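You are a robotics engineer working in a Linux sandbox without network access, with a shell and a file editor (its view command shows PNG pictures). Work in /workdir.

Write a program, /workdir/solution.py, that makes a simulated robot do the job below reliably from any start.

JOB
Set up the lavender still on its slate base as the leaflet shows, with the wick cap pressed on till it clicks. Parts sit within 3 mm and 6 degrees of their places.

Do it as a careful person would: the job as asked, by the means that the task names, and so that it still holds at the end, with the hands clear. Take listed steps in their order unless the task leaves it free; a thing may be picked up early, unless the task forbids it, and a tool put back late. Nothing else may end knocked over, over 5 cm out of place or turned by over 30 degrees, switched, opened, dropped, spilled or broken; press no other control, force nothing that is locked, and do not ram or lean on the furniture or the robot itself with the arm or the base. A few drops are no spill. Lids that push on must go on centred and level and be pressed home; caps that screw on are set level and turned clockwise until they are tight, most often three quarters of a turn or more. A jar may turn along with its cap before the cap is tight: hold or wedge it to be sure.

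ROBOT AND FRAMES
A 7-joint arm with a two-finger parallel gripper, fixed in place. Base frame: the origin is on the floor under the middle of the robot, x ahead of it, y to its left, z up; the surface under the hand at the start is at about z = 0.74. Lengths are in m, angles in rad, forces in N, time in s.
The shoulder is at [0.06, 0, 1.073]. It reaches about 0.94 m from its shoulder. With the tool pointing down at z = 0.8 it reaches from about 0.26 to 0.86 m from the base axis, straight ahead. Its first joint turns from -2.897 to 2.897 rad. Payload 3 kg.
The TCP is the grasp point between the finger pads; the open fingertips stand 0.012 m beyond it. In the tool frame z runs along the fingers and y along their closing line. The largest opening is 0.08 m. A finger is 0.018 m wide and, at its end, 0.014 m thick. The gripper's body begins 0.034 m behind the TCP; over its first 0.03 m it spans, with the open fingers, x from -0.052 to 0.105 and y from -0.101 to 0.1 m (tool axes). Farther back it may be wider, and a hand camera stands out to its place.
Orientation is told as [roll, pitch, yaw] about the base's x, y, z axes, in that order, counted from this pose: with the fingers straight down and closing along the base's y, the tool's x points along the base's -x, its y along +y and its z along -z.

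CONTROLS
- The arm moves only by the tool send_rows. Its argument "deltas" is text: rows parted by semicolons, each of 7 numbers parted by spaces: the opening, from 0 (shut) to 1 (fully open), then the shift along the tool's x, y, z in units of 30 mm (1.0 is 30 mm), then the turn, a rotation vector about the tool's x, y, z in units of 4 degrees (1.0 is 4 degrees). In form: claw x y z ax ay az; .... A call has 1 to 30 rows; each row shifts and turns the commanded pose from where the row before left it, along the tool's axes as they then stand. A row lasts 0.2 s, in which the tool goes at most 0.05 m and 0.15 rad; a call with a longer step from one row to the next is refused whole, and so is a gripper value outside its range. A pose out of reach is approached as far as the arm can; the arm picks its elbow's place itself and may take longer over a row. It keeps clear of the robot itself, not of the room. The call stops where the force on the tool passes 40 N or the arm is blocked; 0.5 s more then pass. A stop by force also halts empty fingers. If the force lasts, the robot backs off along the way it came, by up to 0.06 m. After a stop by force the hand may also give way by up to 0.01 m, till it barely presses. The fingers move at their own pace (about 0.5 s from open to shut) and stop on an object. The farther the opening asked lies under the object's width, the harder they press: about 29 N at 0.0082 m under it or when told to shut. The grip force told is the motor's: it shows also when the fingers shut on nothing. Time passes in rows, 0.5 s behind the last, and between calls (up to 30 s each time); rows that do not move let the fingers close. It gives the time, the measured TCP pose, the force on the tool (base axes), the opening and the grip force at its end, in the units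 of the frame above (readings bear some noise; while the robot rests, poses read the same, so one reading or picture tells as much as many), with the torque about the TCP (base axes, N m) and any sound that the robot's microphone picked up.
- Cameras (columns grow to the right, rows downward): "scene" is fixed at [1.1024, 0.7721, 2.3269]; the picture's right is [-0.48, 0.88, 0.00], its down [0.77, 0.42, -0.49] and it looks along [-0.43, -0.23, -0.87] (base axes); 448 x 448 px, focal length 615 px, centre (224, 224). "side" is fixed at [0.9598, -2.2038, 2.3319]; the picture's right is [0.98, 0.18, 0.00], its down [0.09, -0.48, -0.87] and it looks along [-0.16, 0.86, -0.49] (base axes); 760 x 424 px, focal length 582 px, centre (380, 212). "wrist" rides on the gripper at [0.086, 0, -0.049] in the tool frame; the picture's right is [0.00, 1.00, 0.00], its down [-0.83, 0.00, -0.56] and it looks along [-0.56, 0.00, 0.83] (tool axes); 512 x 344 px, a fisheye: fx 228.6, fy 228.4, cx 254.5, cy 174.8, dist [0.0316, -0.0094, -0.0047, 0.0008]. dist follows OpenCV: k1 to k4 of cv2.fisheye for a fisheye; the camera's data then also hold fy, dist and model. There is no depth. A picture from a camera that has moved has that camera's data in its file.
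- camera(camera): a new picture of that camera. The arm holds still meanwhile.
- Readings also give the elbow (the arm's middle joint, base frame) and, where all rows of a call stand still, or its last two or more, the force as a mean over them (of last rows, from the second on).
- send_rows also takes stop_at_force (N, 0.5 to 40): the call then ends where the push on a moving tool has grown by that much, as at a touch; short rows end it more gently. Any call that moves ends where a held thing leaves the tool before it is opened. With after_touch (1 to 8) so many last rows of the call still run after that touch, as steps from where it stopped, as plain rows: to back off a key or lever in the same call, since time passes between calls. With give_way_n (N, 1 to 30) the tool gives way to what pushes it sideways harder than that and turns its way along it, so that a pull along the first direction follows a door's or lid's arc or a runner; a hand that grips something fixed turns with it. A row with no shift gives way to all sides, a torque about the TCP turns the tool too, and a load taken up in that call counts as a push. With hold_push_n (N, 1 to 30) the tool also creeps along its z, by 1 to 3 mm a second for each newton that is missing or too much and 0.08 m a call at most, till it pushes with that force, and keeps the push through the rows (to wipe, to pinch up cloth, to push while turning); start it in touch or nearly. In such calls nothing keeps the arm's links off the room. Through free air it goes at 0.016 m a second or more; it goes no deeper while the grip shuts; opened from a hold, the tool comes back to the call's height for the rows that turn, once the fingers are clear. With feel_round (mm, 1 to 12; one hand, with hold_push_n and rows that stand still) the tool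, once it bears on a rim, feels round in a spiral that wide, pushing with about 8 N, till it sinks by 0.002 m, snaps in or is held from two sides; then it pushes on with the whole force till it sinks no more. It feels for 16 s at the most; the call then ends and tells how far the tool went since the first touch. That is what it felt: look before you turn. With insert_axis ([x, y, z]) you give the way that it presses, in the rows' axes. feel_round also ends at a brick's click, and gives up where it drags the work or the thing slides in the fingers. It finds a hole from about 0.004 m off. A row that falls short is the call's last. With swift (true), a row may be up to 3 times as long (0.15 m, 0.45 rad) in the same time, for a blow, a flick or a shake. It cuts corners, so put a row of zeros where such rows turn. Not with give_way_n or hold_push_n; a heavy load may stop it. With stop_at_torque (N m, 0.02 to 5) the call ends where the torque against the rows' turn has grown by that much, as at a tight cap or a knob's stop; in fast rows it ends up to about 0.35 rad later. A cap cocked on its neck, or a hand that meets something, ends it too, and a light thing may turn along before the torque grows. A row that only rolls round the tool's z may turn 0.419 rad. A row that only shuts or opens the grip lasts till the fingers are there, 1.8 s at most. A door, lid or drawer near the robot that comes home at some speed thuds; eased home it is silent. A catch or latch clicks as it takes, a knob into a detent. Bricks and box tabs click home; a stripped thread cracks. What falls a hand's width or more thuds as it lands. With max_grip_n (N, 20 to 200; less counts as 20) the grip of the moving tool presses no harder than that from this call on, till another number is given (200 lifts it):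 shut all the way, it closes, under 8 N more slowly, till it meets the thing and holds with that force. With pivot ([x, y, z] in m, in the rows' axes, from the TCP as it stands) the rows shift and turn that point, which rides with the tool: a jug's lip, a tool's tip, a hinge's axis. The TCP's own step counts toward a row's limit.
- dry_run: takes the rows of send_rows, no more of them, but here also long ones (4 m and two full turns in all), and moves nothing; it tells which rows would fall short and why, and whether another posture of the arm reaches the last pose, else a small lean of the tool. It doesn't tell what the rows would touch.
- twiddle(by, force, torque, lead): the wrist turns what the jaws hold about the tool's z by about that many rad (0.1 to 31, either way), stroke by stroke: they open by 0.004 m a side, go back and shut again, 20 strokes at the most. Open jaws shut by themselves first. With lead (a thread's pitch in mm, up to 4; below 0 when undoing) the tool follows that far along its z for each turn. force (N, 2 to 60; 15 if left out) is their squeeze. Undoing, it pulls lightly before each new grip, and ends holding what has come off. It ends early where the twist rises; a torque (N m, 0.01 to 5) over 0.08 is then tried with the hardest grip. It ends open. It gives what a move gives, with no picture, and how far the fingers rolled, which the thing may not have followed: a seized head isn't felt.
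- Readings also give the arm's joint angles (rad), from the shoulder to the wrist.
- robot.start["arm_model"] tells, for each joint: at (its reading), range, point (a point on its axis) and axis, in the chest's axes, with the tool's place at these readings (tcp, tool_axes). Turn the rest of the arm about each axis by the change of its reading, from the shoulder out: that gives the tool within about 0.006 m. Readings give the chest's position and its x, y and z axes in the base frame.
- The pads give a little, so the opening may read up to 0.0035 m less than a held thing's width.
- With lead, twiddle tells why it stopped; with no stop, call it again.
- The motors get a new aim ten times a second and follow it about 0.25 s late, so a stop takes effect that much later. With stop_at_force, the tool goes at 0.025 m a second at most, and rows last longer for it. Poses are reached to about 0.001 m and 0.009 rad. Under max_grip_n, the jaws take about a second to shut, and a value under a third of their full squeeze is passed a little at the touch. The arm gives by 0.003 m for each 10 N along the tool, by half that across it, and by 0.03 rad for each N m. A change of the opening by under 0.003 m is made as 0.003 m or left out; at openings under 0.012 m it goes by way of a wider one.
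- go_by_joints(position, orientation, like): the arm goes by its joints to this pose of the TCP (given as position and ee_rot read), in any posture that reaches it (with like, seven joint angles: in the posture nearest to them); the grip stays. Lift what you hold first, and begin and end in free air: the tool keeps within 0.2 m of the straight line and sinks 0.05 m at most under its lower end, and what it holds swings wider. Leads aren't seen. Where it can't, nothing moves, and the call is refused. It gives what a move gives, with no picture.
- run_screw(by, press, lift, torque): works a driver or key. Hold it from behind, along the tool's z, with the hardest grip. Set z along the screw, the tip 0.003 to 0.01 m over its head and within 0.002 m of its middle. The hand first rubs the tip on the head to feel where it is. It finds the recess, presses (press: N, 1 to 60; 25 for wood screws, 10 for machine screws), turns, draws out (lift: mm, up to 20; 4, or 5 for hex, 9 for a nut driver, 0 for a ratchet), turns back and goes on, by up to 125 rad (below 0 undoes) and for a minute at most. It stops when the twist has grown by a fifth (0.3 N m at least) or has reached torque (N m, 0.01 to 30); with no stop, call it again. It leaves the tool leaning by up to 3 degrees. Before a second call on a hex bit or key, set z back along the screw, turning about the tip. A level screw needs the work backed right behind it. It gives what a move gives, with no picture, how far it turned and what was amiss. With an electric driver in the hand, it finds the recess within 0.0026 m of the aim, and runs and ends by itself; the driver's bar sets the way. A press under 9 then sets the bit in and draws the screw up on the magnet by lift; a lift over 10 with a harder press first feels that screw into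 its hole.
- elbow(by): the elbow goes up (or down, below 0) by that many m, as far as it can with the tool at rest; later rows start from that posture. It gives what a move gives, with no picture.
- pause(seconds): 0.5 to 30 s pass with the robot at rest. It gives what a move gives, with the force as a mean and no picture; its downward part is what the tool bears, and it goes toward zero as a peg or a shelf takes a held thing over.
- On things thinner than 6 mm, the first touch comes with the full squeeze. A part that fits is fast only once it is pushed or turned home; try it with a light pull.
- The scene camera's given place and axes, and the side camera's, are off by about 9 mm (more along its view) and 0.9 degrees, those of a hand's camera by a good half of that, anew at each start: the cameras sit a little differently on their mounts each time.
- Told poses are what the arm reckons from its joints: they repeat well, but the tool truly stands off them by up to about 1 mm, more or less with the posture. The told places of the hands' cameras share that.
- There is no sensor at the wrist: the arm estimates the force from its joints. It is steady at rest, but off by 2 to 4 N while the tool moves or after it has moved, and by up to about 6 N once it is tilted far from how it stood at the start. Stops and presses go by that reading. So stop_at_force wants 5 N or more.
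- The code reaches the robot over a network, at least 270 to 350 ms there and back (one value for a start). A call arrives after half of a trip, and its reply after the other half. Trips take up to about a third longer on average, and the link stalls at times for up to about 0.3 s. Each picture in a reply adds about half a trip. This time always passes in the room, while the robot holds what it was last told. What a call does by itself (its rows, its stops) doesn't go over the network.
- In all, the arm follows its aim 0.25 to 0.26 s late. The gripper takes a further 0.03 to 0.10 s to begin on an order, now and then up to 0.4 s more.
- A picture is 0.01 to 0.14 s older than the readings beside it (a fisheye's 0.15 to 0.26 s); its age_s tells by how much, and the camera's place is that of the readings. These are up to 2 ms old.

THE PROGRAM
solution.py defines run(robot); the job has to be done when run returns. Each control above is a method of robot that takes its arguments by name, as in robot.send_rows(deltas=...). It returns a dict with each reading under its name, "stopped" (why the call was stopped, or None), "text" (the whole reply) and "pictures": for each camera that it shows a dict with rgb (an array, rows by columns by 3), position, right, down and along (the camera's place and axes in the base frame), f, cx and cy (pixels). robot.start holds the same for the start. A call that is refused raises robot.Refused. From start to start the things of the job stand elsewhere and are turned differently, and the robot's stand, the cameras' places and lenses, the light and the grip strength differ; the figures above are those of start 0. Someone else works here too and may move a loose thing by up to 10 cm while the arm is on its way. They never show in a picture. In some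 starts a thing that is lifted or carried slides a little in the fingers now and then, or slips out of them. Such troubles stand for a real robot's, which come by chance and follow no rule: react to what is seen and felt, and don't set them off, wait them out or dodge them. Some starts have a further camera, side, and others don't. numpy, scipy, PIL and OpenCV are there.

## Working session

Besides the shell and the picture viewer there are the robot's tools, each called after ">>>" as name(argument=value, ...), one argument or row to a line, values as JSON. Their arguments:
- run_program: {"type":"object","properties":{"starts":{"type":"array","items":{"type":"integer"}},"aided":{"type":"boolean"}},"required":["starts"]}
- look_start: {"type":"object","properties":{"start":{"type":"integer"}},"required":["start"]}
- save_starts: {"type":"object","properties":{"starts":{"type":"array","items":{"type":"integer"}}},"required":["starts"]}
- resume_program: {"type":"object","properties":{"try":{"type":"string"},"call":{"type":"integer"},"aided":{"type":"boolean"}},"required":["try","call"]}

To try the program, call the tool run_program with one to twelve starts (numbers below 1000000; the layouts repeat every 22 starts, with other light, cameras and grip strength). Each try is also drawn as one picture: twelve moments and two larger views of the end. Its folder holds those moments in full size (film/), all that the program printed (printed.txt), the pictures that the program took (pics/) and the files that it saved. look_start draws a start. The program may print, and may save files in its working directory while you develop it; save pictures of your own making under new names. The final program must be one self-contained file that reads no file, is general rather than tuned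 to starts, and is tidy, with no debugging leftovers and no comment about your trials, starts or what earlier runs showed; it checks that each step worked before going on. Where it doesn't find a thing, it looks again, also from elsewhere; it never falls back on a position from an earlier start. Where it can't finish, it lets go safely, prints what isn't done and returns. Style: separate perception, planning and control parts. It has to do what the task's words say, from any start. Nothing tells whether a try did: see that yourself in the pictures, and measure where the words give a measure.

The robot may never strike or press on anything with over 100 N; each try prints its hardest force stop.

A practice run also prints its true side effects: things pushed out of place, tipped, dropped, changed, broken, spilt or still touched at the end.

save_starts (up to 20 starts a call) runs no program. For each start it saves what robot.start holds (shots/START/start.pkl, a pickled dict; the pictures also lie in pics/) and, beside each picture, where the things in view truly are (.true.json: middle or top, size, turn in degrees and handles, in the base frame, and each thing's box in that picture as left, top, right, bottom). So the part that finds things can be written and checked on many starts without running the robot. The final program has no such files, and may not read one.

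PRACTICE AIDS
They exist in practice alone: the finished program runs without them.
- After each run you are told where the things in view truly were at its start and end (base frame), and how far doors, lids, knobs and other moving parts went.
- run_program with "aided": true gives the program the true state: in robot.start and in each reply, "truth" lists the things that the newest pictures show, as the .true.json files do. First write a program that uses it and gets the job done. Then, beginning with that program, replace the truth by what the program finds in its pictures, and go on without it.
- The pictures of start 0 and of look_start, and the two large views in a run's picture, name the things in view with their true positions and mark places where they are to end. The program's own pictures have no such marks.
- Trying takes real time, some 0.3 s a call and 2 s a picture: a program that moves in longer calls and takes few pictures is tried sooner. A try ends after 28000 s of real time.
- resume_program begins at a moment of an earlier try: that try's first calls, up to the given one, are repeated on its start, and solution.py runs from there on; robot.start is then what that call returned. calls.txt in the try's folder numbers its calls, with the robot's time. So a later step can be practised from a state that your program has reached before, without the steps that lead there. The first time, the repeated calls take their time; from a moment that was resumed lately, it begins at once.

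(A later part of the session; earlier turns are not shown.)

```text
truly, at the start (base frame, m): slate base middle [0.527, 0.532, 0.751], turned -51.0 degrees; iron leg middle [0.168, 0.579, 0.785], turned -31.0 degrees; iron leg middle [0.203, 0.559, 0.785], turned -31.0 degrees; iron leg middle [0.237, 0.538, 0.785], turned -31.0 degrees; iron leg middle [0.191, 0.617, 0.785], turned -31.0 degrees; iron leg middle [0.225, 0.596, 0.785], turned -31.0 degrees; iron leg middle [0.26, 0.576, 0.785], turned -31.0 degrees; trivet ring middle [0.301, 0.706, 0.747], turned -53.0 degrees; trivet ring middle [0.164, 0.84, 0.747], turned 114.0 degrees; spirit burner middle [0.372, 0.5, 0.755], turned -166.0 degrees; small beaker middle [0.592, 0.673, 0.761], turned 62.0 degrees; copper boiler middle [0.768, 0.427, 0.777], turned -109.0 degrees; copper column middle [0.457, 0.404, 0.766], turned -124.0 degrees; lavender cartridge middle [0.497, 0.297, 0.753], turned 46.0 degrees; onion head middle [0.647, 0.326, 0.77], turned 37.0 degrees; cooling bucket middle [0.69, 0.111, 0.775], turned 145.0 degrees
truly, at the end (base frame, m): slate base middle [0.527, 0.532, 0.751], turned -51.0 degrees; iron leg middle [0.168, 0.579, 0.785], turned -31.0 degrees; iron leg middle [0.203, 0.559, 0.785], turned -31.0 degrees; iron leg middle [0.237, 0.538, 0.785], turned -31.0 degrees; iron leg middle [0.191, 0.617, 0.785], turned -31.0 degrees; iron leg middle [0.225, 0.596, 0.785], turned -31.0 degrees; iron leg middle [0.26, 0.576, 0.785], turned -31.0 degrees; trivet ring middle [0.301, 0.706, 0.747], turned -53.0 degrees; trivet ring middle [0.164, 0.84, 0.747], turned 114.0 degrees; spirit burner middle [0.372, 0.5, 0.755], turned -166.0 degrees; small beaker middle [0.592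, 0.673, 0.761], turned 62.0 degrees; copper boiler middle [0.768, 0.427, 0.777], turned -109.0 degrees; copper column middle [0.457, 0.404, 0.766], turned -124.0 degrees; lavender cartridge middle [0.497, 0.297, 0.753], turned 46.0 degrees; onion head middle [0.647, 0.326, 0.77], turned 37.0 degrees; cooling bucket middle [0.69, 0.111, 0.775], turned 145.0 degrees
 0.1708 1.04  ] err [-0.4  0.4  0. ] [-0.21 -0.09  0.01] F [-0.2, -0.7, 1.2] w 0.08 0.1 j [0.942, -0.398, -0.503, 2.522, -0.23, 0.986, 0.183] t 7.8
go [0.341  0.3121 1.04  ] err [ 0.5 -0.6  0.5] [ 0.26 -0.23 -0.1 ] F [0.8, 0.7, 1.7] w 0.08 0.0 j [1.178, -0.374, -0.332, 2.529, -0.145, 0.967, 0.115] t 11.0
go [0.1898 0.3994 1.04  ] err [-0.6 -0.9  0.7] [0.04 0.11 0.31] F [0.4, -0.2, 1.5] w 0.08 0.0 j [1.414, -0.358, -0.154, 2.529, -0.063, 0.969, 0.044] t 13.5
go [0.0161 0.4177 1.04  ] err [ 0.8  1.6 -0.1] [-0.13  0.1  -0.09] F [-0.2, -3.3, 0.8] w 0.08 0.0 j [1.641, -0.344, 0.031, 2.52, 0.016, 0.965, -0.014] t 16.7
go [0.0384 0.6196 1.04  ] err [-0.1 -0.5  0.7] [0.17 0.01 0.07] F [-0.1, -2.0, 1.9] w 0.08 0.1 j [1.562, 0.239, 0.047, 1.836, -0.012, 1.065, 0.005] t 20.1
go [0.2721 0.5826 1.04  ] err [ 0.5 -0.8  0.3] [-0.05  0.2  -0.27] F [0.5, -1.9, 1.2] w 0.08 0.0 j [1.37, 0.244, -0.162, 1.833, 0.049, 1.072, -0.028] t 22.8
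go [0.4749 0.4607 1.04  ] err [-0.2 -0.   0.8] [-0.16 -0.01  0.3 ] F [-1.8, 0.2, -0.4] w 0.08 0.1 j [1.18, 0.258, -0.372, 1.829, 0.103, 1.075, -0.072] t 25.6
go [0.6173 0.2718 1.04  ] err [-1.4  0.4  0.6] [0.15 0.08 0.01] F [-1.1, -0.2, 0.6] w 0.08 0.0 j [0.918, 0.269, -0.506, 1.834, 0.152, 1.075, -0.099] t 28.3
go [0.6785 0.0432 1.04  ] err [-0.9 -0.   0. ] [-0.09 -0.41  0.01] F [1.2, -1.3, 2.1] w 0.08 0.0 j [0.693, 0.297, -0.682, 1.838, 0.209, 1.073, -0.136] t 31.7
go [0.4624 0.4584 1.    ] err [ 3.7 -1.   0.5] [ 0.09 -0.08 -0.14] F [-0.1, -0.2, 1.2] w 0.08 0.0 j [1.152, 0.272, -0.328, 1.916, 0.105, 0.969, -0.073] t 36.3
go [0.4756 0.4735 0.9   ] err [-1.3  1.1  0.1] [-0.12  0.35 -0.02] F [1.1, 0.5, 1.6] w 0.08 0.1 j [1.295, 0.51, -0.478, 1.89, 0.316, 0.824, 1.199] t 40.4
go [0.4954 0.496  0.9   ] err [-0.6 -0.1 -0.2] [-0.06  0.19  0.17] F [0.0, -0.2, 0.7] w 0.08 0.0 j [1.004, 0.759, -0.211, 1.353, 0.138, 1.396, -0.077] t 45.6
go [0.4624 0.4584 0.9   ] err [-0.3  0.1  0.4] [ 0.1  -0.24 -0.15] F [2.1, -0.3, 0.1] w 0.08 0.1 j [1.105, 0.368, -0.251, 2.11, 0.169, 0.525, -0.113] t 49.5
go [0.4954 0.496  0.9   ] err [ 0.5 -0.4 -0.3] [0.08 0.08 0.21] F [-1.2, -0.1, 2.7] w 0.08 0.0 j [0.834, 0.534, 0.016, 1.772, -0.009, 0.836, -1.499] t 54.9
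go [0.4954 0.496  0.9   ] err [ 0.1 -0.6  0.2] [-0.09 -0.07  0.22] F [1.7, 0.9, 1.0] w 0.08 0.2 j [0.6, 0.552, 0.279, 1.77, -0.195, 0.848, -2.883] t 60.4
go [0.4954 0.496  0.92  ] err [ 0.4 -0.2  0. ] [ 0.11 -0.13 -0.01] F [1.0, -0.4, -0.5] w 0.08 0.1 j [0.62, 0.702, 0.293, 1.419, -0.143, 1.342, -2.922] t 63.8

start 6: the program ran to its end; ended at 58 s after 40 calls; force stops 0; side effects: none; picture: runs/007_start6/film.png
truly, at the start (base frame, m): slate base middle [0.469, 0.501, 0.751], turned -48.0 degrees; iron leg middle [0.22, 0.534, 0.785], turned -59.0 degrees; trivet ring middle [0.265, 0.671, 0.747], turned -47.0 degrees; trivet ring middle [0.039, 0.756, 0.747], turned 45.0 degrees; spirit burner middle [0.233, 0.45, 0.755], turned -125.0 degrees; small beaker middle [0.286, 0.489, 0.761], turned 162.0 degrees; copper boiler middle [0.642, 0.297, 0.777], turned 75.0 degrees; copper column middle [0.396, 0.378, 0.766], turned 114.0 degrees; lavender cartridge middle [0.412, 0.27, 0.753], turned -108.0 degrees; onion head middle [0.54, 0.19, 0.77], turned 132.0 degrees; cooling bucket middle [0.609, 0.096, 0.775], turned -161.0 degrees; cooling coil middle [0.774, 0.213, 0.783], turned -114.0 degrees; swan neck pipe middle [0.442, 0.827, 0.807], turned -71.0 degrees; wick cap middle [0.32, 0.34, 0.752], turned 84.0 degrees
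truly, at the end (base frame, m): slate base middle [0.469, 0.501, 0.751], turned -48.0 degrees; iron leg middle [0.141, 0.58, 0.785], turned -59.0 degrees; iron leg middle [0.161, 0.546, 0.785], turned -59.0 degrees; iron leg middle [0.182, 0.512, 0.785], turned -59.0 degrees; iron leg middle [0.178, 0.603, 0.785], turned -59.0 degrees; iron leg middle [0.199, 0.569, 0.785], turned -59.0 degrees; iron leg middle [0.22, 0.534, 0.785], turned -59.0 degrees; trivet ring middle [0.265, 0.671, 0.747], turned -47.0 degrees; trivet ring middle [0.039, 0.756, 0.747], turned 45.0 degrees; spirit burner middle [0.233, 0.45, 0.755], turned -125.0 degrees; small beaker middle [0.286, 0.489, 0.761], turned 162.0 degrees; copper boiler middle [0.642, 0.297, 0.777], turned 75.0 degrees; copper column middle [0.396, 0.378, 0.766], turned 114.0 degrees; lavender cartridge middle [0.412, 0.27, 0.753], turned -108.0 degrees; onion head middle [0.54, 0.19, 0.77], turned 132.0 degrees; cooling bucket middle [0.609, 0.096, 0.775], turned -161.0 degrees
708 1.04  ] err [0.4 0.9 0.1] [-0.15  0.06 -0.11] F [-0.5, 0.2, -0.5] w 0.0799 0.0 j [0.291, -0.349, 0.126, 2.522, 0.049, 0.967, -0.035] t 4.9
go [0.341  0.3121 1.04  ] err [-0.7  0.3 -0.5] [-0.32 -0.1  -0.04] F [0.7, 1.9, -2.5] w 0.0799 0.1 j [0.52, -0.365, 0.311, 2.524, 0.126, 0.974, -0.096] t 7.3
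go [0.1898 0.3994 1.04  ] err [ 0.5 -0.8  0.7] [0.36 0.18 0.14] F [-0.4, 0.7, -0.2] w 0.0799 0.1 j [0.761, -0.4, 0.475, 2.527, 0.223, 0.979, -0.18] t 9.8
go [0.0161 0.4177 1.04  ] err [-0.7 -0.1  0. ] [ 0.12 -0.05 -0.03] F [0.1, 0.0, 0.9] w 0.0799 0.0 j [1.005, -0.438, 0.646, 2.519, 0.305, 1.0, -0.241] t 12.2
go [0.0384 0.6196 1.04  ] err [ 0.4  0.2 -0.2] [-0.12  0.11  0.07] F [0.8, 0.2, 0.2] w 0.0799 0.1 j [0.946, 0.318, 0.728, 1.824, -0.236, 1.091, 0.152] t 14.8
go [0.2721 0.5826 1.04  ] err [ 0.3 -0.2  0.9] [ 0.04  0.11 -0.1 ] F [1.6, 3.4, -0.7] w 0.0799 0.0 j [0.707, 0.281, 0.562, 1.829, -0.168, 1.079, 0.112] t 17.4
go [0.4749 0.4607 1.04  ] err [-1.2  0.9  1. ] [ 0.09 -0.16  0.19] F [1.0, 2.4, 0.4] w 0.0799 0.1 j [0.483, 0.257, 0.389, 1.834, -0.113, 1.068, 0.075] t 20.7
go [0.6173 0.2718 1.04  ] err [-0.3 -1.   1.3] [ 0.02 -0.31  0.13] F [1.6, 2.4, -1.2] w 0.0799 0.1 j [0.26, 0.241, 0.208, 1.838, -0.058, 1.065, 0.037] t 23.3
go [0.6785 0.0432 1.04  ] err [-0.9 -1.2  0.1] [ 0.1   0.18 -0.28] F [-0.3, 1.1, -2.6] w 0.0799 0.0 j [0.044, 0.241, 0.026, 1.833, -0.005, 1.072, 0.007] t 26.6
go [0.4374 0.4623 1.    ] err [ 0.8  0.3 -2.3] [-0.34 -0.24 -0.07] F [0.9, 3.2, -0.3] w 0.0799 0.0 j [0.492, 0.243, 0.417, 1.972, -0.129, 0.951, 0.089] t 30.7
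go [0.45   0.4778 0.9   ] err [-0.1  0.3  0.9] [-0.01  0.33 -0.29] F [0.1, 1.5, -1.4] w 0.0799 0.2 j [0.7, 0.428, 0.195, 1.955, -0.11, 0.773, 1.477] t 34.0
go [0.469 0.501 0.9  ] err [-0.1 -0.1 -0.6] [ 0.28 -0.02  0.16] F [1.1, 1.2, -2.2] w 0.0799 0.1 j [0.581, 0.74, 0.405, 1.44, -0.255, 1.368, 0.143] t 38.9
go [0.4374 0.4623 0.9   ] err [ 0.2 -0.6  0.1] [-0.11 -0.13  0.02] F [-1.4, 1.4, -0.1] w 0.0799 0.0 j [0.449, 0.36, 0.433, 2.154, -0.293, 0.525, 0.204] t 42.6
go [0.469 0.501 0.9  ] err [-0.4 -0.2 -0.4] [-0.09  0.32  0.39] F [-0.3, 1.7, -0.1] w 0.0799 0.1 j [0.284, 0.618, 0.675, 1.81, -0.48, 0.89, -1.211] t 47.8
go [0.469 0.501 0.9  ] err [-0.1  0.   0.4] [ 0.16 -0.01 -0.17] F [0.2, 2.7, 0.4] w 0.0799 0.1 j [0.099, 0.738, 0.909, 1.794, -0.7, 0.965, -2.578] t 53.0
go [0.469 0.501 0.92 ] err [ 0.   0.  -0.7] [-0.04 -0.12 -0.08] F [-0.1, -0.1, -1.5] w 0.0799 0.1 j [0.23, 0.859, 0.888, 1.471, -0.559, 1.415, -2.686] t 56.3

start 7: the program ran to its end; ended at 58 s after 40 calls; force stops 0; side effects: none; picture: runs/007_start7/film.png
truly, at the start (base frame, m): slate base middle [0.432, 0.409, 0.751], turned -48.0 degrees; iron leg middle [0.105, 0.544, 0.785], turned -57.0 degrees; iron leg middle [0.127, 0.51, 0.785], turned -57.0 degrees; iron leg middle [0.148, 0.477, 0.785], turned -57.0 degrees; iron leg middle [0.142, 0.568, 0.785], turned -57.0 degrees; iron leg middle [0.164, 0.534, 0.785], turned -57.0 degrees; iron leg middle [0.185, 0.5, 0.785], turned -57.0 degrees; trivet ring middle [0.236, 0.631, 0.747], turned -52.0 degrees; trivet ring middle [0.106, 0.744, 0.747], turned -155.0 degrees; spirit burner middle [0.346, 0.334, 0.755], turned -51.0 degrees; small beaker middle [0.281, 0.313, 0.761], turned -147.0 degrees; copper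 boiler middle [0.632, 0.24, 0.777], turned -42.0 degrees; copper column middle [0.489, 0.172, 0.766], turned 72.0 degrees; lavender cartridge middle [0.417, 0.248, 0.753], turned -109.0 degrees; onion head middle [0.615, 0.45, 0.77], turned -54.0 degrees; cooling bucket middle [0.576, 0.103, 0.775], turned 38.0 degrees
truly, at the end (base frame, m): slate base middle [0.432, 0.409, 0.751], turned -48.0 degrees; iron leg middle [0.105, 0.544, 0.785], turned -57.0 degrees; iron leg middle [0.127, 0.51, 0.785], turned -57.0 degrees; iron leg middle [0.148, 0.477, 0.785], turned -57.0 degrees; iron leg middle [0.142, 0.568, 0.785], turned -57.0 degrees; iron leg middle [0.164, 0.534, 0.785], turned -57.0 degrees; iron leg middle [0.185, 0.5, 0.785], turned -57.0 degrees; trivet ring middle [0.236, 0.631, 0.747], turned -52.0 degrees; trivet ring middle [0.106, 0.744, 0.747], turned -155.0 degrees; spirit burner middle [0.346, 0.334, 0.755], turned -51.0 degrees; small beaker middle [0.281, 0.313, 0.761], turned -147.0 degrees; copper boiler middle [0.632, 0.24, 0.777], turned -42.0 degrees; copper column middle [0.489, 0.172, 0.766], turned 72.0 degrees; lavender cartridge middle [0.417, 0.248, 0.753], turned -109.0 degrees; onion head middle [0.615, 0.45, 0.77], turned -54.0 degrees; cooling bucket middle [0.576, 0.103, 0.775], turned 38.0 degrees
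0.965, 0.012] t 2.2
go [0.4437 0.1708 1.04  ] err [-1.5  0.2 -0.6] [-0.47 -0.21  0.12] F [1.2, -0.1, -0.4] w 0.08 0.0 j [0.267, -0.356, 0.152, 2.529, 0.054, 0.965, -0.042] t 4.7
go [0.341  0.3121 1.04  ] err [0.7 0.1 0.8] [0.16 0.01 0.01] F [1.7, 0.1, -0.4] w 0.08 0.1 j [0.499, -0.368, 0.325, 2.524, 0.143, 0.972, -0.113] t 7.3
go [0.1898 0.3994 1.04  ] err [-0.3  0.2  0.9] [0.04 0.11 0.19] F [1.4, 0.6, -2.2] w 0.08 0.0 j [0.738, -0.398, 0.501, 2.52, 0.227, 0.988, -0.182] t 9.8
go [0.0161 0.4177 1.04  ] err [ 0.2 -0.6  0.4] [-0.11 -0.01 -0.09] F [2.5, -0.1, -0.9] w 0.08 0.1 j [0.986, -0.443, 0.661, 2.515, 0.316, 1.009, -0.25] t 12.4
go [0.0384 0.6196 1.04  ] err [0.9 1.  0.8] [ 0.11  0.12 -0.04] F [0.5, -0.9, 0.3] w 0.08 0.0 j [0.929, 0.321, 0.747, 1.822, -0.243, 1.091, 0.157] t 15.6
go [0.2721 0.5826 1.04  ] err [-0.7 -0.4  0.3] [-0.01  0.13  0.02] F [0.1, -0.3, -0.9] w 0.08 0.0 j [0.691, 0.284, 0.583, 1.829, -0.175, 1.082, 0.115] t 18.2
go [0.4749 0.4607 1.04  ] err [ 0.3 -1.2  0.1] [ 0.29 -0.11 -0.22] F [0.8, -0.9, -1.2] w 0.08 0.1 j [0.461, 0.257, 0.407, 1.838, -0.113, 1.065, 0.077] t 20.9
go [0.6173 0.2718 1.04  ] err [0.5 0.7 0.9] [0.05 0.28 0.01] F [1.3, -1.3, -1.1] w 0.08 0.0 j [0.244, 0.251, 0.229, 1.824, -0.061, 1.077, 0.04] t 23.5
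go [0.6785 0.0432 1.04  ] err [0.3 0.4 1.6] [ 0.14 -0.28  0.3 ] F [1.3, 0.0, 0.0] w 0.08 0.1 j [0.028, 0.239, 0.045, 1.834, -0.01, 1.063, 0.002] t 26.1
go [0.3984 0.372  1.    ] err [ 0.3  0.9 -3.3] [-0.48 -0.1  -0.21] F [1.5, -0.8, 0.1] w 0.08 0.0 j [0.407, -0.038, 0.426, 2.314, 0.01, 0.867, -0.002] t 29.8
go [0.4118 0.3868 0.9   ] err [ 0.9 -0.  -0.3] [-0.24  0.15 -0.21] F [2.0, 0.1, -0.3] w 0.08 0.1 j [0.487, 0.208, 0.34, 2.309, -0.115, 0.646, 1.484] t 33.1
go [0.432 0.409 0.9  ] err [-0.2  0.4 -0.2] [ 0.24 -0.07  0.38] F [2.4, -1.5, -0.7] w 0.08 0.1 j [0.379, 0.475, 0.497, 1.899, -0.225, 1.182, 0.152] t 38.3
go [0.3984 0.372  0.9   ] err [ 0.  -0.5  0.6] [ 0.17 -0.15  0.02] F [1.5, -0.4, 0.1] w 0.08 0.0 j [0.269, 0.126, 0.545, 2.492, -0.157, 0.391, 0.113] t 42.2
go [0.432 0.409 0.9  ] err [-0.3 -0.3 -0.3] [-0.08 -0.08  0.02] F [1.0, 0.2, 0.1] w 0.08 0.0 j [0.131, 0.346, 0.703, 2.199, -0.349, 0.705, -1.258] t 47.5
go [0.432 0.409 0.9  ] err [ 0.6  0.3 -0.3] [0.09 0.07 0.08] F [1.9, 1.1, -0.9] w 0.08 0.2 j [-0.14, 0.476, 0.984, 2.178, -0.576, 0.773, -2.609] t 52.9
go [0.432 0.409 0.92 ] err [ 0.3 -0.1  0.1] [-0.15  0.18 -0.2 ] F [2.5, 0.1, -1.6] w 0.08 0.1 j [-0.051, 0.595, 0.974, 1.922, -0.445, 1.222, -2.691] t 56.2

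start 8: the program ran to its end; ended at 62 s after 40 calls; force stops 0; side effects: none; picture: runs/007_start8/film.png
truly, at the start (base frame, m): slate base middle [0.444, 0.536, 0.751], turned 68.0 degrees; iron leg middle [0.002, 0.543, 0.785], turned -42.0 degrees; iron leg middle [0.032, 0.516, 0.785], turned -42.0 degrees; iron leg middle [0.061, 0.489, 0.785], turned -42.0 degrees; iron leg middle [0.031, 0.575, 0.785], turned -42.0 degrees; iron leg middle [0.061, 0.549, 0.785], turned -42.0 degrees; iron leg middle [0.091, 0.522, 0.785], turned -42.0 degrees; trivet ring middle [0.164, 0.608, 0.747], turned -147.0 degrees; trivet ring middle [-0.017, 0.776, 0.747], turned 5.0 degrees; spirit burner middle [0.164, 0.423, 0.755], turned -115.0 degrees; small beaker middle [0.256, 0.346, 0.761], turned 138.0 degrees; copper boiler middle [0.564, 0.269, 0.777], turned 91.0 degrees; copper column middle [0.321, 0.22, 0.766], turned -55.0 degrees; lavender cartridge middle [0.333, 0.313, 0.753], turned -125.0 degrees; onion head middle [0.428, 0.181, 0.77], turned 130.0 degrees; cooling bucket middle [0.621, 0.009, 0.775], turned 106.0 degrees
truly, at the end (base frame, m): slate base middle [0.444, 0.536, 0.751], turned 68.0 degrees; iron leg middle [0.002, 0.543, 0.785], turned -42.0 degrees; iron leg middle [0.032, 0.516, 0.785], turned -42.0 degrees; iron leg middle [0.061, 0.489, 0.785], turned -42.0 degrees; iron leg middle [0.031, 0.575, 0.785], turned -42.0 degrees; iron leg middle [0.061, 0.549, 0.785], turned -42.0 degrees; iron leg middle [0.091, 0.522, 0.785], turned -42.0 degrees; trivet ring middle [0.164, 0.608, 0.747], turned -147.0 degrees; trivet ring middle [-0.017, 0.776, 0.747], turned 5.0 degrees; spirit burner middle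 [0.164, 0.423, 0.755], turned -115.0 degrees; small beaker middle [0.256, 0.346, 0.761], turned 138.0 degrees; copper boiler middle [0.564, 0.269, 0.777], turned 91.0 degrees; copper column middle [0.321, 0.22, 0.766], turned -55.0 degrees; lavender cartridge middle [0.333, 0.313, 0.753], turned -125.0 degrees; onion head middle [0.428, 0.181, 0.77], turned 130.0 degrees; cooling bucket middle [0.621, 0.009, 0.775], turned 106.0 degrees
5.2
go [0.4437 0.1708 1.04  ] err [-0.4  0.4 -1.3] [-0.15 -0.38 -0.22] F [0.1, -1.6, 0.4] w 0.08 0.0 j [0.937, -0.398, -0.497, 2.527, -0.232, 0.976, 0.188] t 7.7
go [0.341  0.3121 1.04  ] err [-0.3 -0.1  0.4] [0.   0.   0.13] F [-0.4, -0.2, 0.2] w 0.08 0.0 j [1.18, -0.372, -0.33, 2.525, -0.141, 0.974, 0.112] t 10.2
go [0.1898 0.3994 1.04  ] err [ 0.  -0.5  0.7] [-0.11  0.04  0.02] F [-0.1, -1.0, 1.2] w 0.08 0.1 j [1.41, -0.354, -0.15, 2.525, -0.063, 0.97, 0.049] t 12.7
go [0.0161 0.4177 1.04  ] err [-0.8 -0.2  0.5] [0.17 0.02 0.03] F [0.3, 1.0, -0.3] w 0.08 0.2 j [1.635, -0.351, 0.04, 2.529, 0.016, 0.962, -0.012] t 15.0
go [0.0384 0.6196 1.04  ] err [ 1.5  1.  -0.1] [-0.41  0.27  0.02] F [-0.4, -0.2, 0.0] w 0.08 0.0 j [1.614, 0.25, -0.014, 1.82, 0.009, 1.079, -0.009] t 17.5
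go [0.2721 0.5826 1.04  ] err [-0.6 -0.8 -0.2] [ 0.22 -0.08 -0.1 ] F [-0.5, -0.9, -0.3] w 0.08 0.0 j [1.354, 0.241, -0.143, 1.84, 0.038, 1.059, -0.024] t 20.0
go [0.4749 0.4607 1.04  ] err [-0.4  1.1 -0.8] [ 0.33 -0.06  0.19] F [-1.2, -1.6, -0.3] w 0.08 0.0 j [1.155, 0.255, -0.346, 1.836, 0.103, 1.063, -0.07] t 23.3
go [0.6173 0.2718 1.04  ] err [-0.3 -0.8  1.7] [-0.38  0.26 -0.1 ] F [-1.3, 0.6, -0.5] w 0.08 0.1 j [0.958, 0.281, -0.552, 1.822, 0.162, 1.089, -0.105] t 26.0
go [0.6785 0.0432 1.04  ] err [ 1.2  1.5 -0.5] [ 0.14 -0.39  0.3 ] F [-0.6, -0.8, 0.1] w 0.08 0.0 j [0.721, 0.312, -0.716, 1.829, 0.232, 1.079, -0.155] t 29.3
go [0.4149 0.4954 1.    ] err [1.  0.9 0.8] [-0.14  0.1  -0.29] F [-0.4, -0.5, 0.5] w 0.08 0.1 j [1.22, 0.269, -0.29, 1.915, 0.091, 0.976, -0.056] t 33.5
go [0.4265 0.5116 0.9   ] err [ 0.4 -0.2 -0.2] [-0.1   0.05 -0.07] F [0.5, -1.1, 0.0] w 0.08 0.1 j [1.368, 0.499, -0.452, 1.897, 0.291, 0.812, 1.213] t 37.5
go [0.444 0.536 0.9  ] err [-0.1 -1.6 -0.2] [0.17 0.14 0.03] F [-1.6, -2.5, 0.0] w 0.08 0.0 j [1.082, 0.75, -0.185, 1.367, 0.122, 1.388, -0.07] t 42.5
go [0.4149 0.4954 0.9   ] err [0.  0.  0.2] [ 0.12 -0.23  0.32] F [0.9, -1.3, 0.3] w 0.08 0.1 j [1.14, 0.361, -0.188, 2.114, 0.126, 0.524, -0.091] t 46.1
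go [0.444 0.536 0.9  ] err [ 0.3 -0.4  0.1] [ 0.13 -0.11 -0.12] F [0.0, -2.5, -0.1] w 0.08 0.1 j [0.908, 0.531, 0.045, 1.778, -0.031, 0.831, -1.48] t 51.3
go [0.444 0.536 0.9  ] err [ 0.1 -0.1  0.5] [-0.04 -0.12  0.4 ] F [-0.8, -1.9, -0.6] w 0.08 0.0 j [0.67, 0.553, 0.312, 1.773, -0.22, 0.846, -2.871] t 56.5
go [0.444 0.536 0.92 ] err [-0.1  0.8  0.1] [0.08 0.08 0.14] F [-0.9, -1.6, 0.3] w 0.08 0.1 j [0.696, 0.709, 0.325, 1.415, -0.162, 1.347, -2.913] t 59.7

start 9: the program ran to its end; ended at 56 s after 40 calls; force stops 0; side effects: none; picture: runs/007_start9/film.png
truly, at the start (base frame, m): slate base middle [0.436, 0.577, 0.751], turned -43.0 degrees; iron leg middle [0.089, 0.66, 0.785], turned -52.0 degrees; iron leg middle [0.113, 0.629, 0.785], turned -52.0 degrees; iron leg middle [0.138, 0.597, 0.785], turned -52.0 degrees; iron leg middle [0.123, 0.687, 0.785], turned -52.0 degrees; iron leg middle [0.148, 0.656, 0.785], turned -52.0 degrees; iron leg middle [0.173, 0.624, 0.785], turned -52.0 degrees; trivet ring middle [0.496, 0.74, 0.747], turned 41.0 degrees; trivet ring middle [0.202, 0.761, 0.747], turned 151.0 degrees; spirit burner middle [0.227, 0.508, 0.755], turned -38.0 degrees; small beaker middle [0.255, 0.597, 0.761], turned -131.0 degrees; copper boiler middle [0.595, 0.39, 0.777], turned -51.0 degrees; copper column middle [0.361, 0.417, 0.766], turned 90.0 degrees; lavender cartridge middle [0.587, 0.6, 0.753], turned 43.0 degrees; onion head middle [0.452, 0.322, 0.77], turned -23.0 degrees; cooling bucket middle [0.745, 0.213, 0.775], turned 49.0 degrees
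truly, at the end (base frame, m): slate base middle [0.436, 0.577, 0.751], turned -43.0 degrees; iron leg middle [0.089, 0.66, 0.785], turned -52.0 degrees; iron leg middle [0.113, 0.629, 0.785], turned -52.0 degrees; iron leg middle [0.138, 0.597, 0.785], turned -52.0 degrees; iron leg middle [0.123, 0.687, 0.785], turned -52.0 degrees; iron leg middle [0.148, 0.656, 0.785], turned -52.0 degrees; iron leg middle [0.173, 0.624, 0.785], turned -52.0 degrees; trivet ring middle [0.496, 0.74, 0.747], turned 41.0 degrees; trivet ring middle [0.202, 0.761, 0.747], turned 151.0 degrees; spirit burner middle [0.227, 0.508, 0.755], turned -38.0 degrees; small beaker middle [0.255, 0.597, 0.761], turned -131.0 degrees; copper boiler middle [0.595, 0.39, 0.777], turned -51.0 degrees; copper column middle [0.361, 0.417, 0.766], turned 90.0 degrees; lavender cartridge middle [0.587, 0.6, 0.753], turned 43.0 degrees; onion head middle [0.452, 0.322, 0.77], turned -23.0 degrees; cooling bucket middle [0.745, 0.213, 0.775], turned 49.0 degrees
1 1.  0. ] [-0.26 -0.12 -0.22] F [-0.2, 0.8, -0.3] w 0.0801 0.0 j [0.408, -0.347, 0.014, 2.525, 0.0, 0.963, 0.007] t 4.7
go [0.341  0.3121 1.04  ] err [-0.9 -1.  -0.5] [-0.13  0.2   0.3 ] F [0.8, 0.0, -1.3] w 0.0801 0.0 j [0.634, -0.358, 0.195, 2.529, 0.086, 0.969, -0.073] t 7.1
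go [0.1898 0.3994 1.04  ] err [ 0.4  0.9 -0.4] [ 0.18 -0.36 -0.21] F [1.0, -0.2, -0.8] w 0.0801 0.0 j [0.859, -0.377, 0.387, 2.525, 0.162, 0.967, -0.124] t 9.4
go [0.0161 0.4177 1.04  ] err [-0.6 -0.2  0.8] [0.   0.   0.31] F [-0.8, -0.1, -1.8] w 0.0801 0.0 j [1.126, -0.407, 0.531, 2.52, 0.241, 0.991, -0.194] t 11.8
go [0.0384 0.6196 1.04  ] err [1.5 0.3 0. ] [-0.13  0.4  -0.21] F [0.1, -0.2, -2.0] w 0.0801 0.2 j [1.065, 0.288, 0.588, 1.827, -0.171, 1.08, 0.113] t 14.2
go [0.2721 0.5826 1.04  ] err [-0.3 -0.7  0.7] [0.17 0.12 0.02] F [0.9, -0.1, -1.2] w 0.0801 0.0 j [0.829, 0.26, 0.426, 1.836, -0.117, 1.07, 0.077] t 16.7
go [0.4749 0.4607 1.04  ] err [ 0.7 -0.4  1.2] [ 0.09 -0.08 -0.1 ] F [-0.1, 0.2, -0.8] w 0.0801 0.1 j [0.602, 0.246, 0.255, 1.833, -0.07, 1.068, 0.047] t 19.3
go [0.6173 0.2718 1.04  ] err [-0.4  0.2  0.7] [ 0.15 -0.05  0.01] F [2.0, 0.0, -1.9] w 0.0801 0.1 j [0.379, 0.241, 0.082, 1.834, -0.021, 1.066, 0.014] t 21.7
go [0.6785 0.0432 1.04  ] err [-0.1 -0.5  1.4] [-0.09 -0.29 -0.22] F [1.5, 1.2, -1.2] w 0.0801 0.1 j [0.155, 0.237, -0.093, 1.836, 0.024, 1.065, -0.014] t 24.2
go [0.393  0.5111 1.    ] err [-0.5 -1.2  0.3] [-0.24  0.16 -0.02] F [-1.2, -0.7, 0.1] w 0.0801 0.1 j [0.712, 0.265, 0.3, 1.922, -0.093, 0.976, 0.063] t 29.0
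go [0.404  0.5278 0.9   ] err [-1.1  0.5 -0.7] [ 0.18 -0.02  0.21] F [0.1, -0.7, -0.7] w 0.0801 0.0 j [0.908, 0.456, 0.094, 1.908, -0.059, 0.778, 1.436] t 32.2
go [0.4203 0.553  0.9   ] err [ 0.2  0.5 -0.6] [-0.08  0.5  -0.15] F [-0.6, 0.4, -2.0] w 0.0801 0.0 j [0.764, 0.784, 0.319, 1.337, -0.204, 1.414, 0.112] t 37.8
go [0.393  0.5111 0.9   ] err [-0.1 -0.7 -0.1] [-0.11 -0.27 -0.  ] F [1.7, 1.0, -0.8] w 0.0801 0.0 j [0.651, 0.379, 0.342, 2.108, -0.244, 0.536, 0.169] t 41.3
go [0.4203 0.553  0.9   ] err [-0.2  0.1  0.5] [0.19 0.07 0.33] F [0.3, -0.6, -1.0] w 0.0801 0.1 j [0.469, 0.625, 0.599, 1.759, -0.435, 0.89, -1.243] t 46.4
go [0.4203 0.553  0.9   ] err [ 0.2 -0.1  0.7] [ 0.2  -0.03  0.11] F [0.4, -0.6, -1.3] w 0.0801 0.0 j [0.274, 0.737, 0.845, 1.742, -0.654, 0.965, -2.616] t 51.4
go [0.4203 0.553  0.92  ] err [0.3 0.1 0.1] [-0.22  0.19  0.28] F [0.4, -1.2, -0.7] w 0.0801 0.0 j [0.408, 0.873, 0.822, 1.384, -0.525, 1.443, -2.724] t 54.4
```

```bash
cd /workdir; ls; ls dev runs shots; cat dev/geo.py dev/mot.py dev/e4.py
```

```text
dev
pics
runs
shots
solution.py
start0
view
dev:
cal0.py
cal1.py
e1.py
e2.py
e3.py
e4.py
geo.py
leaf.py
mont.py
mot.py
prof.py
t1.py
x0.npy

runs:
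002_start1
003_start0
004_start0
005_start0
006_start1
007_start0
007_start1
007_start2
007_start3
007_start4
007_start5
007_start6
007_start7
007_start8
007_start9

shots:
0
1
10
11
12
13
14
15
16
17
18
19
2
3
4
5
6
7
8
9
import numpy as np, cv2
from scipy.spatial.transform import Rotation as Rot
R0=np.diag([-1.,1.,-1.])
def rays(c,px):
    px=np.atleast_2d(np.array(px,float))
    x=(px[:,0]-c['cx'])/c['f']; y=(px[:,1]-c['cy'])/c.get('fy',c['f'])
    if c.get('model')=='fisheye':
        td=np.hypot(x,y); t=td.copy(); k=c['dist']
        for _ in range(10):
            t=td/(1+k[0]*t**2+k[1]*t**4+k[2]*t**6+k[3]*t**8)
        s=np.sin(t)/np.maximum(td,1e-9)
        v=np.stack([x*s,y*s,np.cos(t)],1)
    else:
        v=np.stack([x,y,np.ones_like(x)],1); v/=np.linalg.norm(v,axis=1)[:,None]
    M=np.array([c['right'],c['down'],c['along']],float)
    return v@M
def proj(c,P):
    P=np.asarray(P,float)
    M=np.array([c['right'],c['down'],c['along']],float)
    v=(P-np.array(c['position']))@M.T
    if c.get('model')=='fisheye':
        r=np.hypot(v[...,0],v[...,1]); t=np.arctan2(r,v[...,2]); k=c['dist']
        s=t*(1+k[0]*t**2+k[1]*t**4+k[2]*t**6+k[3]*t**8)/np.maximum(r,1e-12)
    else: s=1/v[...,2]
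    return np.stack([c['cx']+c['f']*v[...,0]*s,c['cy']+c.get('fy',c['f'])*v[...,1]*s],-1)
def onz(c,px,z):
    d=rays(c,px); o=np.array(c['position'])
    return o+d*((z-o[2])/d[:,2])[:,None]
def tri(obs):
    A=np.zeros((3,3));b=np.zeros(3)
    for c,px in obs:
        d=rays(c,px)[0];P=np.eye(3)-np.outer(d,d);A+=P;b+=P@np.array(c['position'])
    return np.linalg.solve(A,b)
import pickle, time, os
def pose_of(r):
    return np.array(r['position'],float), Rot.from_euler('xyz',r['ee_rot']).as_matrix()@R0
def Ryaw(y): return Rot.from_euler('z',y).as_matrix()@R0
class Arm:
    def __init__(s,robot):
        s.r=robot; s.last=robot.start; s.grip=min(1.0,robot.start['gripper_width']/0.08); s.n=0; s.shots=[]
    def pose(s): return pose_of(s.last)
    def rows(s,p,R,step=0.04,astep=0.12,grip=None):
        p0,Ra=s.pose(); rv=Rot.from_matrix(Ra.T@R).as_rotvec()
        n=max(1,int(np.ceil(max(np.linalg.norm(p-p0)/step,np.linalg.norm(rv)/astep))))
        g=s.grip if grip is None else grip
        out=[]
        for i in range(n):
            Ri=Ra@Rot.from_rotvec(rv*i/n).as_matrix()
            out.append([g,*(Ri.T@(p-p0)/n/0.03),*(np.degrees(rv/n)/4)])
        return out
    def send(s,rows,**k):
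        s.last=s.r.send_rows(deltas='; '.join(' '.join(f'{v:.5f}' for v in r) for r in rows),**k)
        s.grip=rows[-1][0]
        return s.last
    def go(s,p,R=None,step=0.04,astep=0.12,grip=None,**k):
        p=np.array(p,float)
        if R is None: R=s.pose()[1]
        rows=s.rows(p,R,step,astep,grip)
        for i in range(0,len(rows),30):
            r=s.send(rows[i:i+30],**k)
            if r['stopped']: print('STOP',r['stopped']); break
        q,Q=s.pose()
        print('go',p.round(4),'err',((q-p)*1000).round(1),np.degrees(Rot.from_matrix(Q@R.T).as_rotvec()).round(2),'F',r['contact_force'],'w',r['gripper_width'],r['gripper_force'],'j',r['joint angles'],'t',r['clock'])
        return r
    def shot(s,tag=''):
        r=s.r.camera(camera='wrist'); c=dict(r['pictures']['wrist']); c['tag']=tag
        c['tcp'],c['R']=s.pose(); c['truth']=r.get('truth'); c['width']=s.last['gripper_width']
        s.shots.append(c); return c
    def save(s):
        pickle.dump(s.shots,open('shots.pkl','wb'))
CP=np.array([0.086,0,-0.049]); CR=np.array([[0,1,0],[-0.8265,0,-0.563],[-0.563,0,0.8265]])
def tool_for_cam(campos,along,down):
    along=np.array(along,float);along/=np.linalg.norm(along);down=np.array(down,float);down-=along*(down@along);down/=np.linalg.norm(down)
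    M=np.array([np.cross(down,along),down,along])
    R=Rot.from_matrix(M.T@CR).as_matrix()
    return np.array(campos)-R@CP,R
def polar(r,az,z): return np.array([0.06+r*np.cos(az),r*np.sin(az),z])
def run(robot):
    a=Arm(robot)
    slate=[t for t in robot.start['truth'] if t['name']=='slate base'][0]
    p=a.pose()[0]
    a.go([p[0],p[1],1.06])
    for r,azs in ((0.42,(0,24,48,72,96)),(0.62,(92,70,48,26,4))):
        for az in np.radians(azs):
            a.go(polar(r,az,1.04),Ryaw(az)); a.shot('survey')
    c=np.array(slate['centre']); az=np.arctan2(c[1],c[0]-0.06); r=min(np.hypot(c[1],c[0]-0.06),0.66)
    a.go(polar(r-0.05,az,1.0),Ryaw(az))
    for dr,z,dy,tilt in ((-0.03,0.9,-1.4,0),(0,0.9,0,0.35),(-0.05,0.9,0,-0.15),(0,0.9,1.5,0),(0,0.9,3.0,0),(0.0,0.92,3.0,-0.3)):
        a.go(polar(r+dr,az,z),Ryaw(az+dy)@Rot.from_euler('y',tilt).as_matrix()); a.send([[1,0,0,0,0,0,0]]*2); a.shot('cal')
    a.save()
```

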